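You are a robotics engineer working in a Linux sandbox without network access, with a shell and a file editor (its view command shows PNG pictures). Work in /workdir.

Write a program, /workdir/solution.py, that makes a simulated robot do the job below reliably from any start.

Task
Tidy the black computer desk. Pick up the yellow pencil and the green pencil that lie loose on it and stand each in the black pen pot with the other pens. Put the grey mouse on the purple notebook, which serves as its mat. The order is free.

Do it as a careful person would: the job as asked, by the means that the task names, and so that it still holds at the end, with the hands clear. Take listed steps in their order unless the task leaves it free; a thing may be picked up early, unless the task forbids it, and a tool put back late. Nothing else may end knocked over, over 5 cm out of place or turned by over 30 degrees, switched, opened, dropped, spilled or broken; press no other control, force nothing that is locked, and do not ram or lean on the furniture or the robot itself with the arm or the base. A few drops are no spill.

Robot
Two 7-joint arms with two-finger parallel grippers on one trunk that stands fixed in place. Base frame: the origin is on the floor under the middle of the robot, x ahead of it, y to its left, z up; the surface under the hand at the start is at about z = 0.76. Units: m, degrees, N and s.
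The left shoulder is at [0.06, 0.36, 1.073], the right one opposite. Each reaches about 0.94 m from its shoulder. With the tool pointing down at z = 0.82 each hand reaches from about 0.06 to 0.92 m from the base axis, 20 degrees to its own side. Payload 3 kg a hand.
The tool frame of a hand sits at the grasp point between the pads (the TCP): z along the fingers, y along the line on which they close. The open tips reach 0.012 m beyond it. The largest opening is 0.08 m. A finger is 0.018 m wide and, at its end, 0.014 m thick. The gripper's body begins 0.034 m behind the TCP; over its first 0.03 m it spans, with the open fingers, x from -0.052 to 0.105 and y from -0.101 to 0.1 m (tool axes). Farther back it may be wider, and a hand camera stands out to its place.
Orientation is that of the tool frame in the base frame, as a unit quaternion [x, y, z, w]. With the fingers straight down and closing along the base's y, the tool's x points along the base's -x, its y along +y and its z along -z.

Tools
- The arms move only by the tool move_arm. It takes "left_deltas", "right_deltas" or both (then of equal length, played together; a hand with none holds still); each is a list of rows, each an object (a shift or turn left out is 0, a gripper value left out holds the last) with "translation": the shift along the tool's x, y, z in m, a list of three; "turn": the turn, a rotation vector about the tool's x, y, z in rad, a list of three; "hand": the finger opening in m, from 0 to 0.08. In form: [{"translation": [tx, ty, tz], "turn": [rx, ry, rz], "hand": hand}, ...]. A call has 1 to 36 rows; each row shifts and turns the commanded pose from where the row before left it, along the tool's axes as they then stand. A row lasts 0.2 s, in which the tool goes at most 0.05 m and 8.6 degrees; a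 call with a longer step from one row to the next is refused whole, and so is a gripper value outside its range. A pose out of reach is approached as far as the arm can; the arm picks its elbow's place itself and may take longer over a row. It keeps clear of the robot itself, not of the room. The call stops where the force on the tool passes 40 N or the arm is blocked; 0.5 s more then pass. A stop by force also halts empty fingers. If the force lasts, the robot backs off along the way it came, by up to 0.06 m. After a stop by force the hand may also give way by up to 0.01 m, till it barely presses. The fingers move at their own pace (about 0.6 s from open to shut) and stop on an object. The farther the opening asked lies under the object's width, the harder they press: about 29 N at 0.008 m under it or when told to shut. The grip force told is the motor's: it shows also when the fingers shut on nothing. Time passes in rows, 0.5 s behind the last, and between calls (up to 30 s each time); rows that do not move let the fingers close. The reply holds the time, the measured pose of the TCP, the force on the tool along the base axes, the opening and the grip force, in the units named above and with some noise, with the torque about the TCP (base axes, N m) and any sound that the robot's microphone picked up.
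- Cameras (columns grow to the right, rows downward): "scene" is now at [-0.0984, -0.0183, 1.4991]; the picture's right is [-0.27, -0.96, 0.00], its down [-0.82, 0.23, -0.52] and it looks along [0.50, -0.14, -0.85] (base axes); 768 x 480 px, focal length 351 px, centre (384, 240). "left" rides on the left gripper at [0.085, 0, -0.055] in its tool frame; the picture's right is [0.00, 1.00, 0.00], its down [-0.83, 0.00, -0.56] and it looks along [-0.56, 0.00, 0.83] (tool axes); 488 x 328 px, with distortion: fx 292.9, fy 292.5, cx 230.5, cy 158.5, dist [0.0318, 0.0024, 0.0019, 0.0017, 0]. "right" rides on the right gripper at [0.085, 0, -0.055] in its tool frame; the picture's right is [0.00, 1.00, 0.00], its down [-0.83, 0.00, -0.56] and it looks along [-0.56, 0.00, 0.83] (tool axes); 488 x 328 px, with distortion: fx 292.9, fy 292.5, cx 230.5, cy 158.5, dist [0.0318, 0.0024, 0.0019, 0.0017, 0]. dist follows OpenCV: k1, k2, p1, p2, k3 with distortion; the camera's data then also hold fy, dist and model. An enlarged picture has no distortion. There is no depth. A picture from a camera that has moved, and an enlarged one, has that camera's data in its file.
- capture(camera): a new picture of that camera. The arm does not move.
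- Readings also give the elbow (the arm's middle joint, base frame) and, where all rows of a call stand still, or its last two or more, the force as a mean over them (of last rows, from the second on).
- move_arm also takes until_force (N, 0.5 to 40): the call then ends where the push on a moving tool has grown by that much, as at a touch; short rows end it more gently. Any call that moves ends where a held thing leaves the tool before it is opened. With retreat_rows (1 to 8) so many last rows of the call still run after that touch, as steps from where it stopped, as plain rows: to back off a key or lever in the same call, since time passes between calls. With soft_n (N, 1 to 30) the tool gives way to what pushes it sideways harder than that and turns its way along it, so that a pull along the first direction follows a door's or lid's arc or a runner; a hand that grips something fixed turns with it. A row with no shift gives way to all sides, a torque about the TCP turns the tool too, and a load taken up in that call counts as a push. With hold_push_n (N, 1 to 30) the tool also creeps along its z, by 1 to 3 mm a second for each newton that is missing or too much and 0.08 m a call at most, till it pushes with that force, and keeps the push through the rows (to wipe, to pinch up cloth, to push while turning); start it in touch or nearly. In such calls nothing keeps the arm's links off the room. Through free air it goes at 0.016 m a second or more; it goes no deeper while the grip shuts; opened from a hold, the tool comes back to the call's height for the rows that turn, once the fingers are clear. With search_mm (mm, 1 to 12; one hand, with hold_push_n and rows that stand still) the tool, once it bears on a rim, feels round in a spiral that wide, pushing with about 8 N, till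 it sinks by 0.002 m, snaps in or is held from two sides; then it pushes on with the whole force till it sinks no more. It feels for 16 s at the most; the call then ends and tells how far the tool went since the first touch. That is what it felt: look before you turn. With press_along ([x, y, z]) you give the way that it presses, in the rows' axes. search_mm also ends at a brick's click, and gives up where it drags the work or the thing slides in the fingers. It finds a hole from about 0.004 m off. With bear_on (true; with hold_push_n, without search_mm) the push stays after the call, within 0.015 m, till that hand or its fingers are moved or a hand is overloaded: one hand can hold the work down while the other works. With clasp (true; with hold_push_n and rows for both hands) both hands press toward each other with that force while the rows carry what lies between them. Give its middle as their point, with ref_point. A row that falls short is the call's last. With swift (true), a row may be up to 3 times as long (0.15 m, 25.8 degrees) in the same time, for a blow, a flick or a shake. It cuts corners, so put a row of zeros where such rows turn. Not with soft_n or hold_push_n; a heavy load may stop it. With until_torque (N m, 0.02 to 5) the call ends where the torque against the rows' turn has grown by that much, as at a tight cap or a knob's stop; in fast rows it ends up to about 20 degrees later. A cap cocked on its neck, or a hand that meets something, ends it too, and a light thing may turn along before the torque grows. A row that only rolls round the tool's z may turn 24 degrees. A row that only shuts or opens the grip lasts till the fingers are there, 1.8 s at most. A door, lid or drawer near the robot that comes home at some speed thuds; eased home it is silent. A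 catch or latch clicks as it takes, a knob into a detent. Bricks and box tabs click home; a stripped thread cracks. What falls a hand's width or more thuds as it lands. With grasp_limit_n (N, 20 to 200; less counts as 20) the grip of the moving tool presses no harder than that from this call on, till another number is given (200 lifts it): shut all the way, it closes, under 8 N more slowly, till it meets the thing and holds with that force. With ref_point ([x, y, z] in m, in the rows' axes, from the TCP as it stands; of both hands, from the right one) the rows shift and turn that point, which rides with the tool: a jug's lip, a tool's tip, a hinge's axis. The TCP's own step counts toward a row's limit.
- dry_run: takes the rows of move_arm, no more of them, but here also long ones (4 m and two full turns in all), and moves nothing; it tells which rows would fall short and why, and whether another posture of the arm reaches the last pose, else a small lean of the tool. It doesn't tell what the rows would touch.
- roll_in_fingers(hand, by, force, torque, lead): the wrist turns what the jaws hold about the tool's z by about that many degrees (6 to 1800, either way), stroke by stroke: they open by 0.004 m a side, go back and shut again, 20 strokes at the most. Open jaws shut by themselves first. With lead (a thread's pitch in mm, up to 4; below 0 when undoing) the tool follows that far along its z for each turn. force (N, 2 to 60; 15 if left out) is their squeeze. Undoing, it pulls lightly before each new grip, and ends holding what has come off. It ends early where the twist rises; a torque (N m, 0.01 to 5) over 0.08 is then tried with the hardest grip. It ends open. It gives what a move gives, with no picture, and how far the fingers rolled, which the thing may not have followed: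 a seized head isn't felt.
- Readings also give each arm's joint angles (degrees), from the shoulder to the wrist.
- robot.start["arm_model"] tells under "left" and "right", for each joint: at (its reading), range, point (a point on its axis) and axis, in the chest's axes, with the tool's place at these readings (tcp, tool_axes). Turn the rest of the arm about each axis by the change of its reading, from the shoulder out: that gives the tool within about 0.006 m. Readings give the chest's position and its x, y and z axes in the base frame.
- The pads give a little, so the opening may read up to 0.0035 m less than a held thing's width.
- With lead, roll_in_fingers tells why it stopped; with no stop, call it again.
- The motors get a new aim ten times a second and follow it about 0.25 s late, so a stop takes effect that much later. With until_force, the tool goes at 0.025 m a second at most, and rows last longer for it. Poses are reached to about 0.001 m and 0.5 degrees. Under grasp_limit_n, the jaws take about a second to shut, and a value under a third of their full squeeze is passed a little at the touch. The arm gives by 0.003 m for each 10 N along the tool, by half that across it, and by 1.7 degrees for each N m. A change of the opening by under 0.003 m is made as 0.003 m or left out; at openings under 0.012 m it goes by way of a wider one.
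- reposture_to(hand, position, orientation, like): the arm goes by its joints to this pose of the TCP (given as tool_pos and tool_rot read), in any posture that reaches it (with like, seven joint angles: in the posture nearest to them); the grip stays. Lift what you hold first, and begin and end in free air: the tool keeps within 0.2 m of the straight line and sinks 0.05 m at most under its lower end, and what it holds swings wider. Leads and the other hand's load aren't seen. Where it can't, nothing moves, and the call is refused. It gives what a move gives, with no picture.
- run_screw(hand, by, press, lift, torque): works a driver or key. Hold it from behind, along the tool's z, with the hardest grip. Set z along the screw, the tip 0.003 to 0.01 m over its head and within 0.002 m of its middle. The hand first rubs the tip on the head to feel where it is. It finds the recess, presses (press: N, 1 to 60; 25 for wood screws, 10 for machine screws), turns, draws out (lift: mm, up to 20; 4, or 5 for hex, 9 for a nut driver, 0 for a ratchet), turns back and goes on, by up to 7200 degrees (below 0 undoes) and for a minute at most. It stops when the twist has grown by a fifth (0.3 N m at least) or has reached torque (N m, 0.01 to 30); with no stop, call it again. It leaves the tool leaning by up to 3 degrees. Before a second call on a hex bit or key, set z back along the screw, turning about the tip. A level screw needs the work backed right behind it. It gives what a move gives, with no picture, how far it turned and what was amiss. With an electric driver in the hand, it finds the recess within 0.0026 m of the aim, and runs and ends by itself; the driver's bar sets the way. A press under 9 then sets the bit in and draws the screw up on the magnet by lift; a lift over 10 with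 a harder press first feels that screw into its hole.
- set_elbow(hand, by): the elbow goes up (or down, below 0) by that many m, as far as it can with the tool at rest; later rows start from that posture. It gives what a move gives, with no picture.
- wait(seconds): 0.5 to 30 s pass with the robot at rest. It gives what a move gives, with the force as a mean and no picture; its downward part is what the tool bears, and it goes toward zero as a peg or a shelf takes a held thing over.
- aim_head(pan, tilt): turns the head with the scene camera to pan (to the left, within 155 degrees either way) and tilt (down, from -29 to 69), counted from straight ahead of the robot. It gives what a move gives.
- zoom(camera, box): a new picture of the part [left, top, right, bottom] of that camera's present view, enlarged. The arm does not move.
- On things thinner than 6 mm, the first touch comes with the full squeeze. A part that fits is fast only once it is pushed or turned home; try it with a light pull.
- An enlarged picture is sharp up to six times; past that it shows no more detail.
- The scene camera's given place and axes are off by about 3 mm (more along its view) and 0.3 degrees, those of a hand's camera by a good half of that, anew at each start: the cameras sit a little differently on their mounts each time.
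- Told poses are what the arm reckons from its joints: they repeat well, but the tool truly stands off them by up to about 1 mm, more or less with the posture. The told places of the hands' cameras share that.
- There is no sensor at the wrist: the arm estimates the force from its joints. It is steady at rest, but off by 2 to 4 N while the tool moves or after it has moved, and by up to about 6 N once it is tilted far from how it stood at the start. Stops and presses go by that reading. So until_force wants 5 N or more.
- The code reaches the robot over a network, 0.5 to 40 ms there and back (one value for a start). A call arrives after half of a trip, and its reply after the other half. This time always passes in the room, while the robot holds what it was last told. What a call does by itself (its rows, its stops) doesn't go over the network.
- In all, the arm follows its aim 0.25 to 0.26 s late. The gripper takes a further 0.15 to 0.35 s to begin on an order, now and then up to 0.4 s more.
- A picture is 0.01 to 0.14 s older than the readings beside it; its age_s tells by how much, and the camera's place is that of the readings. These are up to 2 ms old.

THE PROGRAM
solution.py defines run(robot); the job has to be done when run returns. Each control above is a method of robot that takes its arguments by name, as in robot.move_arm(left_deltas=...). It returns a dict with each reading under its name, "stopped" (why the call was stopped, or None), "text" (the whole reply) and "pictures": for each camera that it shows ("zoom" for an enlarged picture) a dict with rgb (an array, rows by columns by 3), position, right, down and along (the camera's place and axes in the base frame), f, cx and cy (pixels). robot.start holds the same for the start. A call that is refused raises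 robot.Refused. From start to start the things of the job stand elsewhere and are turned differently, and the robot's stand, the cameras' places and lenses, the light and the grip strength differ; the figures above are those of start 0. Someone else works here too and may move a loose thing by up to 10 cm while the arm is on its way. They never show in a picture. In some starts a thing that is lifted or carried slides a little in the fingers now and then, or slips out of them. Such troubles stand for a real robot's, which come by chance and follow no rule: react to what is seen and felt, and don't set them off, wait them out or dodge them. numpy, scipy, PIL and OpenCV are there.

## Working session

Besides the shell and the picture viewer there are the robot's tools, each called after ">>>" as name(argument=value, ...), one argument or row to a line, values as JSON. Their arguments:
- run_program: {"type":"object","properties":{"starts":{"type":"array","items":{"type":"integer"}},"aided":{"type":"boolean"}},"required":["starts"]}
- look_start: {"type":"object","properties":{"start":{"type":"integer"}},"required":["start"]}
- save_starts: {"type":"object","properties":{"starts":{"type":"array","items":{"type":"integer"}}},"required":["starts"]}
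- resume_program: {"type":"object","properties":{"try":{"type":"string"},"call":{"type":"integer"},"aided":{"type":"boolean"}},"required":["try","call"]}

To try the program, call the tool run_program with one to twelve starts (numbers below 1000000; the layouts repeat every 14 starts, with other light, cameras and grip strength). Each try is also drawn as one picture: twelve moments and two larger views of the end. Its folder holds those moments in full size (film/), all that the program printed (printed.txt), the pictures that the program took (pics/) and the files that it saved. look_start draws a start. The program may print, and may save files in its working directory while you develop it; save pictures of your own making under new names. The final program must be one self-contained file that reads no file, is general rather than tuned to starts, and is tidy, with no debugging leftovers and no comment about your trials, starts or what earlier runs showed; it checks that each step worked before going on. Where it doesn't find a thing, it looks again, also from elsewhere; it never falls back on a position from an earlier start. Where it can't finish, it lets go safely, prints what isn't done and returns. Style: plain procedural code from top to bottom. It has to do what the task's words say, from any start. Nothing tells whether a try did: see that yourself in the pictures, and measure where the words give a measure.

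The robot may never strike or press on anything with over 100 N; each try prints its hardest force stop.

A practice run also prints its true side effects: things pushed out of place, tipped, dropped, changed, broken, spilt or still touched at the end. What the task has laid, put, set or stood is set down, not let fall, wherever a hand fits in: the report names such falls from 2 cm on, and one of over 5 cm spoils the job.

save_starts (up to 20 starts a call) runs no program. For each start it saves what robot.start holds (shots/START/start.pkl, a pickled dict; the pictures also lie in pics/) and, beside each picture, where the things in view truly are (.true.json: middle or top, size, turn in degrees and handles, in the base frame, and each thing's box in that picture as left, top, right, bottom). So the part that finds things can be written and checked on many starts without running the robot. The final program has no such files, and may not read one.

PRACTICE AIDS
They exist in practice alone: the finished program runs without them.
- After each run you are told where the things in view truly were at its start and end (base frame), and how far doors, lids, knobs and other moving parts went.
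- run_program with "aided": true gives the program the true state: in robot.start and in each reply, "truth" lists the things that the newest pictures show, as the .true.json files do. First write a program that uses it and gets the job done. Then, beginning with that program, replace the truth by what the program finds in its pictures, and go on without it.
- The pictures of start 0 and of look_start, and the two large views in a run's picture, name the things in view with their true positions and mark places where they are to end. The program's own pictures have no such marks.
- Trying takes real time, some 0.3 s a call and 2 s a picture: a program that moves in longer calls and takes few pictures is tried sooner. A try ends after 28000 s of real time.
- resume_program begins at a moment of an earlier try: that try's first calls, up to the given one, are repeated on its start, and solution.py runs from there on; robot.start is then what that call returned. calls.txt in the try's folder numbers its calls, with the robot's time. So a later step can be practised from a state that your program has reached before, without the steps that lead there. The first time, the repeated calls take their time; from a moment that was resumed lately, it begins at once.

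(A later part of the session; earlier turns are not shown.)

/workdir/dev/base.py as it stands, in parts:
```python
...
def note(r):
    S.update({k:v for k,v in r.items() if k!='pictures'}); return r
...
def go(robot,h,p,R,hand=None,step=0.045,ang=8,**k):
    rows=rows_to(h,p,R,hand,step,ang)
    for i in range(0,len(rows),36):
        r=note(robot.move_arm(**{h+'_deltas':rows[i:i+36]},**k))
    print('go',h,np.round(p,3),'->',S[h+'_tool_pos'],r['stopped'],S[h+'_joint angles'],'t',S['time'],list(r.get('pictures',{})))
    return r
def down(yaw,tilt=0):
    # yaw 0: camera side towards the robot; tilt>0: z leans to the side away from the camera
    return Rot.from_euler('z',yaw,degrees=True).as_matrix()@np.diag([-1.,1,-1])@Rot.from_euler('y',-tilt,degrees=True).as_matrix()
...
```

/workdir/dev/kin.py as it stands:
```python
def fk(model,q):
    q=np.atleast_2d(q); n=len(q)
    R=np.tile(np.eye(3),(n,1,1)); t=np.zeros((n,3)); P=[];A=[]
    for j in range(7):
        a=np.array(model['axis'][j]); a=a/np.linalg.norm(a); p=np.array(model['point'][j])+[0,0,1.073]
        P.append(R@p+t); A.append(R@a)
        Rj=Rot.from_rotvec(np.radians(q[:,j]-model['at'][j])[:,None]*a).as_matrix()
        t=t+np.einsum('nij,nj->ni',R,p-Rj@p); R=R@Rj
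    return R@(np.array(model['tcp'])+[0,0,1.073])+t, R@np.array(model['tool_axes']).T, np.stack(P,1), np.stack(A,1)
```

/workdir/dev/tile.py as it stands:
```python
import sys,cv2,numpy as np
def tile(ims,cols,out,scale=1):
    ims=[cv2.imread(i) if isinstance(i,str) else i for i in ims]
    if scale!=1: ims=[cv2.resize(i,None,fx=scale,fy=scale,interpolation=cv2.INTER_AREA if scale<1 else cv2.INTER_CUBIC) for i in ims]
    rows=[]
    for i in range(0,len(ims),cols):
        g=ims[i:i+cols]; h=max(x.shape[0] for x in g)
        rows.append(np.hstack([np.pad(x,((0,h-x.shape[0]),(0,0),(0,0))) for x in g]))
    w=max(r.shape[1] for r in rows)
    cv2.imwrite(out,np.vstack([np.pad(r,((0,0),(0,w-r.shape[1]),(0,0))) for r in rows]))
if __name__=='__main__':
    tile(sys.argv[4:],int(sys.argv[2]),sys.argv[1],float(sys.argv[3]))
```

```bash
cd /workdir; grep "^tilt" runs/006_start0/printed.txt; head -5 runs/006_start0/printed.txt; ls runs/006_start0/pics | grep png; python3 dev/tile.py v/a.png 3 1 runs/006_start0/pics/00[1-9]_*.png
```

```text
tilt 0 [0.3603, 0.2355, 0.773] [0.6, 0.2, 1.4] [-0.19, 0.31, -0.05] 7.599274635314941
tilt 25 [0.3609, 0.2353, 0.7755] [1.3, 1.4, 1.1] [-0.08, 0.4, 0.06] 6.7595319747924805
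tilt 35 [0.3594, 0.2347, 0.7759] [2.0, 0.2, 1.7] [-0.1, 0.3, -0.09] 6.39562463760376
tilt 45 [0.3602, 0.2348, 0.7756] [1.0, 0.0, 0.0] [0.06, 0.25, 0.1] 6.157913684844971
tilt 52 [0.3601, 0.2359, 0.7752] [1.1, 0.1, 0.8] [-0.13, 0.36, 0.06] 5.663177490234375
go left [0.4  0.26 1.15] -> [0.3993, 0.2601, 1.1505] None [29.2, -38.2, -10.4, 142.0, -6.3, 75.8, 22.6] t 1.5 []
go right [ 0.42 -0.12  1.12] -> [0.4199, -0.1196, 1.1203] None [42.8, -32.0, -22.1, 151.6, 56.3, 49.4, -103.9] t 4.7 []
go left [0.4  0.26 1.15] -> [0.4001, 0.2599, 1.1497] None [8.2, -37.5, 6.6, 141.9, 4.0, 75.5, 102.5] t 7.7 []
go left [0.4  0.26 1.15] -> [0.4, 0.2598, 1.1502] None [28.4, -37.9, -9.6, 141.9, -6.0, 75.7, 22.0] t 10.8 []
go right [ 0.42 -0.36  1.12] -> [0.4204, -0.3603, 1.1201] None [-10.8, -36.0, 9.1, 145.0, 5.6, 71.0, -5.1] t 13.9 []
000_left.png
000_right.png
000_scene.png
003_right.png
004_zoom.png
005_zoom.png
008_right.png
009_zoom.png
```

View /workdir/v/a.png

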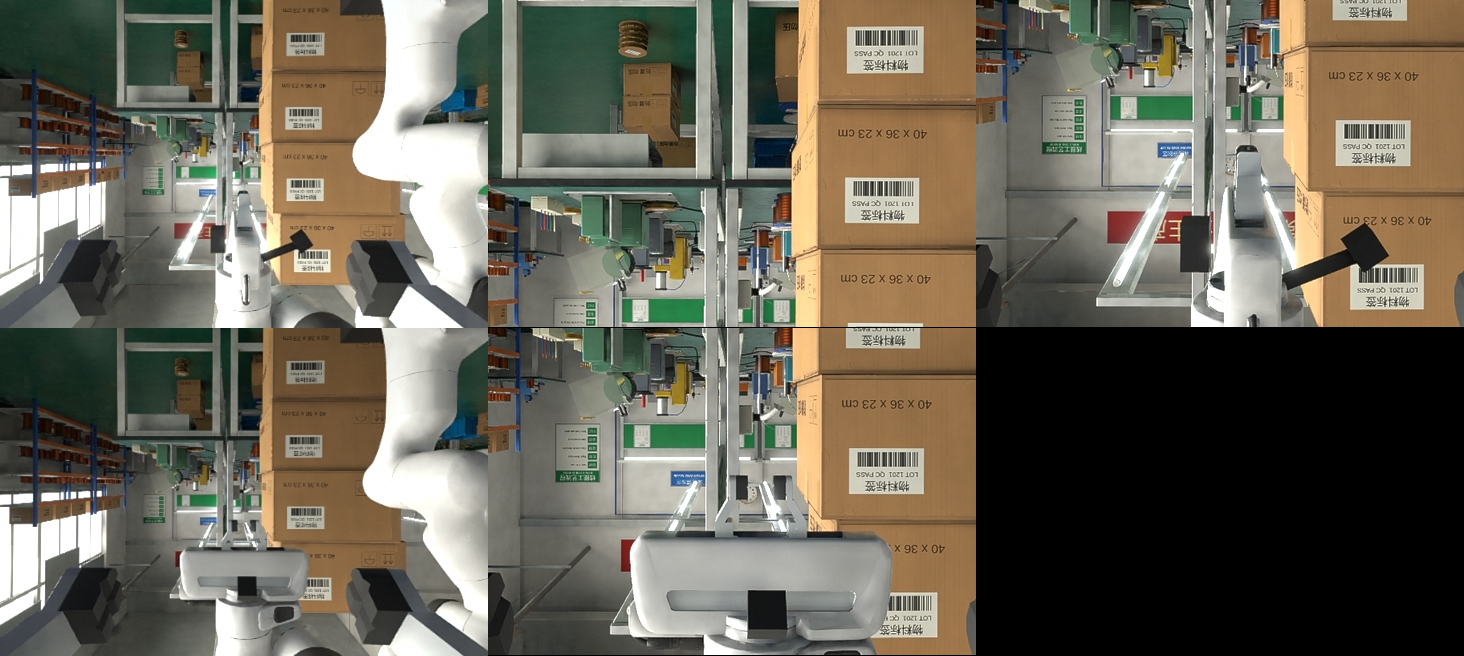

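```bash
cd /workdir; cat dev/base.py dev/kin.py > solution.py; cat >> solution.py <<'E'
def run(robot):
    note(robot.start); out=[]
    def z(c,b):
        r=note(robot.zoom(camera=c,box=b)); out.append(r)
    z('left',[20,220,170,320])
    go(robot,'left',[0.40,0.26,1.05],down(0),hand=0.02)
    go(robot,'right',[0.42,-0.12,1.12],down(90,56))
    z('right',[160,80,340,200])
    go(robot,'left',[0.40,0.26,1.05],down(-90),hand=0.04)
    z('right',[140,70,350,210])
    go(robot,'left',[0.40,0.26,1.05],down(-45),hand=0.08)
    z('right',[205,75,280,125])
    go(robot,'left',[0.40,0.36,1.25],down(0),hand=0.08)
    go(robot,'right',[0.36,-0.20,1.25],down(0,20))
    out.append(note(robot.capture(camera='right')))
    go(robot,'right',[0.40,-0.45,1.30],down(25,10))
    out.append(note(robot.capture(camera='right')))
    go(robot,'right',[0.40,-0.5,1.30],down(0,0))
    go(robot,'left',[0.60,0.25,1.3],down(-80,5),hand=0.08)
    out.append(note(robot.capture(camera='left')))
    go(robot,'left',[0.70,0.25,1.05],down(-90,40),hand=0.08)
    out.append(note(robot.capture(camera='left')))
    pickle.dump(out,open('out.pkl','wb'))
E
```

```text
(no output)
```

>>> run_program(
  starts=[0],
)

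```text
start 0: the program ran to its end; ended at 22 s after 18 calls; force stops 0; side effects: none; picture: runs/007_start0/film.png
truly, at the start (base frame, m): pencil middle [0.339, 0.008, 0.764], turned 87.0 degrees; pen pot middle [0.559, -0.318, 0.809], turned 8.0 degrees; pencil middle [0.575, 0.171, 0.764], turned -78.0 degrees; computer mouse middle [0.406, -0.498, 0.779], turned -103.0 degrees; notebook middle [0.747, 0.091, 0.766], turned -97.0 degrees; pen middle [0.542, -0.296, 0.835], turned -48.0 degrees; pen middle [0.549, -0.327, 0.824], turned -22.0 degrees; marker pen middle [0.545, -0.313, 0.832], turned -114.0 degrees; pen middle [0.558, -0.298, 0.83], turned -41.0 degrees; keyboard middle [0.43, -0.056, 0.773], turned -90.0 degrees
truly, at the end (base frame, m): pencil middle [0.339, 0.008, 0.764], turned 87.0 degrees; pen pot middle [0.559, -0.318, 0.809], turned 8.0 degrees; pencil middle [0.575, 0.171, 0.764], turned -78.0 degrees; computer mouse middle [0.406, -0.498, 0.779], turned -103.0 degrees; notebook middle [0.747, 0.091, 0.766], turned -97.0 degrees
go left [0.4  0.26 1.05] -> [0.3994, 0.2598, 1.0498] None [27.6, -34.2, -10.9, 154.2, -6.8, 59.7, 21.7] t 1.8 []
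go right [ 0.42 -0.12  1.12] -> [0.42, -0.1197, 1.1203] None [42.8, -32.0, -22.1, 151.6, 56.4, 49.4, -104.0] t 4.9 []
go left [0.4  0.26 1.05] -> [0.4006, 0.2607, 1.0498] None [45.2, -37.5, -27.5, 153.5, -18.6, 62.1, -58.2] t 7.9 []
go left [0.4  0.26 1.05] -> [0.4, 0.2596, 1.05] None [36.3, -35.3, -19.0, 153.9, -12.5, 60.6, -17.9] t 9.7 []
go left [0.4  0.36 1.25] -> [0.399, 0.3597, 1.2502] None [21.3, -40.3, -14.1, 128.0, -9.0, 91.3, 10.2] t 11.6 []
go right [ 0.36 -0.2   1.25] -> [0.3608, -0.2007, 1.2495] None [-7.9, -57.6, 25.0, 139.8, 18.2, 75.3, 8.2] t 14.5 []
go right [ 0.4  -0.45  1.3 ] -> [0.3996, -0.4488, 1.3012] None [-7.2, -39.5, -7.3, 122.9, 1.9, 88.6, -38.2] t 16.3 []
go right [ 0.4 -0.5  1.3] -> [0.4, -0.5009, 1.3004] None [-15.1, -31.5, -4.8, 115.5, -2.8, 95.7, -19.6] t 17.6 []
go left [0.6  0.25 1.3 ] -> [0.6008, 0.2498, 1.2999] None [37.8, -0.2, -27.9, 85.4, 4.3, 93.0, -70.1] t 20.4 []
go left [0.7  0.25 1.05] -> [0.7003, 0.2503, 1.0498] None [25.8, 21.8, -30.3, 99.3, 53.8, 73.9, -114.3] t 22.3 []
```

```bash
cd /workdir; d=$(ls -d runs/*_start0 | tail -1); ls $d $d/pics | grep -v json| xargs; python3 dev/tile.py v/a.png 3 1 $(ls $d/pics/*.png | grep -v 000_)
```

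```text
runs/007_start0: calls.txt film film.png out.pkl pics printed.txt solution.py runs/007_start0/pics: 000_left.png 000_right.png 000_scene.png 001_zoom.png 004_zoom.png 007_zoom.png 009_zoom.png 013_right.png 015_right.png 019_left.png 021_left.png
```

View /workdir/v/a.png

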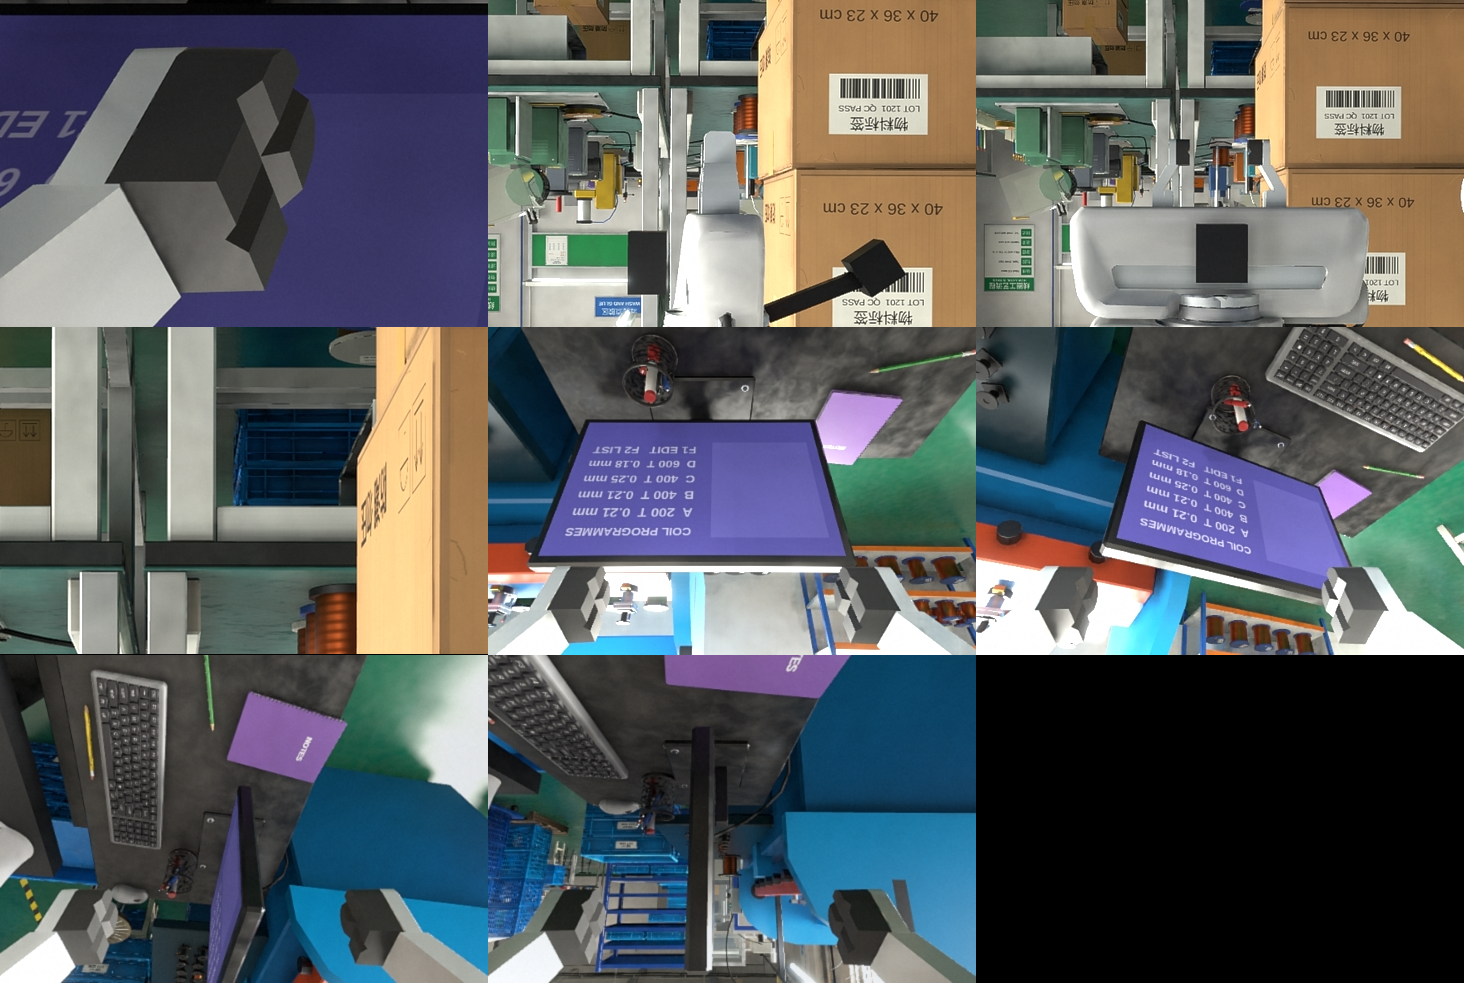

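```bash
cd /workdir; cat > dev/cam.py <<'E'
import numpy as np, cv2, pickle
def axes(p): return np.array([p['right'],p['down'],p['along']],float)
def project(p,X):
    c=(np.asarray(X,float)-p['position'])@axes(p).T
    x,y=c[...,0]/c[...,2],c[...,1]/c[...,2]
    if 'dist' in p:
        k1,k2,p1,p2,k3=p['dist']; r=x*x+y*y; g=1+r*(k1+r*(k2+r*k3))
        x,y=x*g+2*p1*x*y+p2*(r+2*x*x), y*g+p1*(r+2*y*y)+2*p2*x*y
    return np.stack([p['cx']+p['f']*x,p['cy']+p.get('fy',p['f'])*y],-1)
def rays(p,uv):
    K=np.array([[p['f'],0,p['cx']],[0,p.get('fy',p['f']),p['cy']],[0,0,1]])
    n=cv2.undistortPoints(np.asarray(uv,float).reshape(-1,1,2),K,np.array(p.get('dist',[0]*5),float))[:,0]
    d=np.c_[n,np.ones(len(n))]@axes(p); return d/np.linalg.norm(d,axis=1)[:,None]
def onplane(p,uv,z):
    d=rays(p,uv); return p['position']+d*((z-p['position'][2])/d[:,2])[:,None]
def tri(os,ds):
    A=sum(np.eye(3)-np.outer(d,d) for d in ds); b=sum((np.eye(3)-np.outer(d,d))@o for o,d in zip(os,ds))
    return np.linalg.solve(A,b)
def ortho(p,x0,x1,y0,y1,res,z):
    X,Y=np.meshgrid(np.arange(x1,x0,-res),np.arange(y1,y0,-res),indexing='ij')
    uv=project(p,np.stack([X,Y,np.full_like(X,z)],-1)).astype(np.float32)
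    return cv2.remap(p['rgb'],uv[...,0],uv[...,1],cv2.INTER_LINEAR)
E
cat > dev/t1.py <<'E'
import sys; sys.path.insert(0,'dev')
from cam import *
o=pickle.load(open('runs/007_start0/out.pkl','rb'))
Q=[]
for r in o[4:6]:
    p=r['pictures']['right']; hsv=cv2.cvtColor(p['rgb'],cv2.COLOR_RGB2HSV)
    m=((hsv[...,0]>115)&(hsv[...,0]<131)&(hsv[...,1]>70)&(hsv[...,2]>90)).astype(np.uint8)
    m=cv2.morphologyEx(m,cv2.MORPH_OPEN,np.ones((3,3)))
    c=max(cv2.findContours(m,0,1)[0],key=cv2.contourArea)
    q=cv2.approxPolyN(cv2.convexHull(c).astype(np.float32),4).reshape(-1,2); q=q[np.argsort(np.arctan2(*(q-q.mean(0)).T))]; print(q.round()); Q.append((p,q))
for i in range(4): print(tri([p['position'] for p,q in Q],[rays(p,q[i])[0] for p,q in Q]).round(3))
ims=[]
for s in range(12):
    p=pickle.load(open(f'shots/{s}/start.pkl','rb'))['pictures']['scene']
    im=ortho(p,0.15,1.0,-0.75,0.55,0.0035,0.76) if s!=5 else ortho(p,0.1,0.95,-1.2,0.1,0.0035,0.76)
    ims.append((255*(im[...,::-1]/255)**0.7).astype(np.uint8))
from tile import tile
tile(ims,4,'v/a.png')
E
python3 dev/t1.py
```

```text
[[101.  96.]
 [ 49. 228.]
 [358. 228.]
 [321.  95.]]
[[170.  96.]
 [139. 210.]
 [387. 273.]
 [342. 161.]]
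[ 0.663 -0.461  0.825]
[ 0.665 -0.461  1.103]
[ 0.663 -0.019  1.104]
[ 0.662 -0.02   0.825]
```

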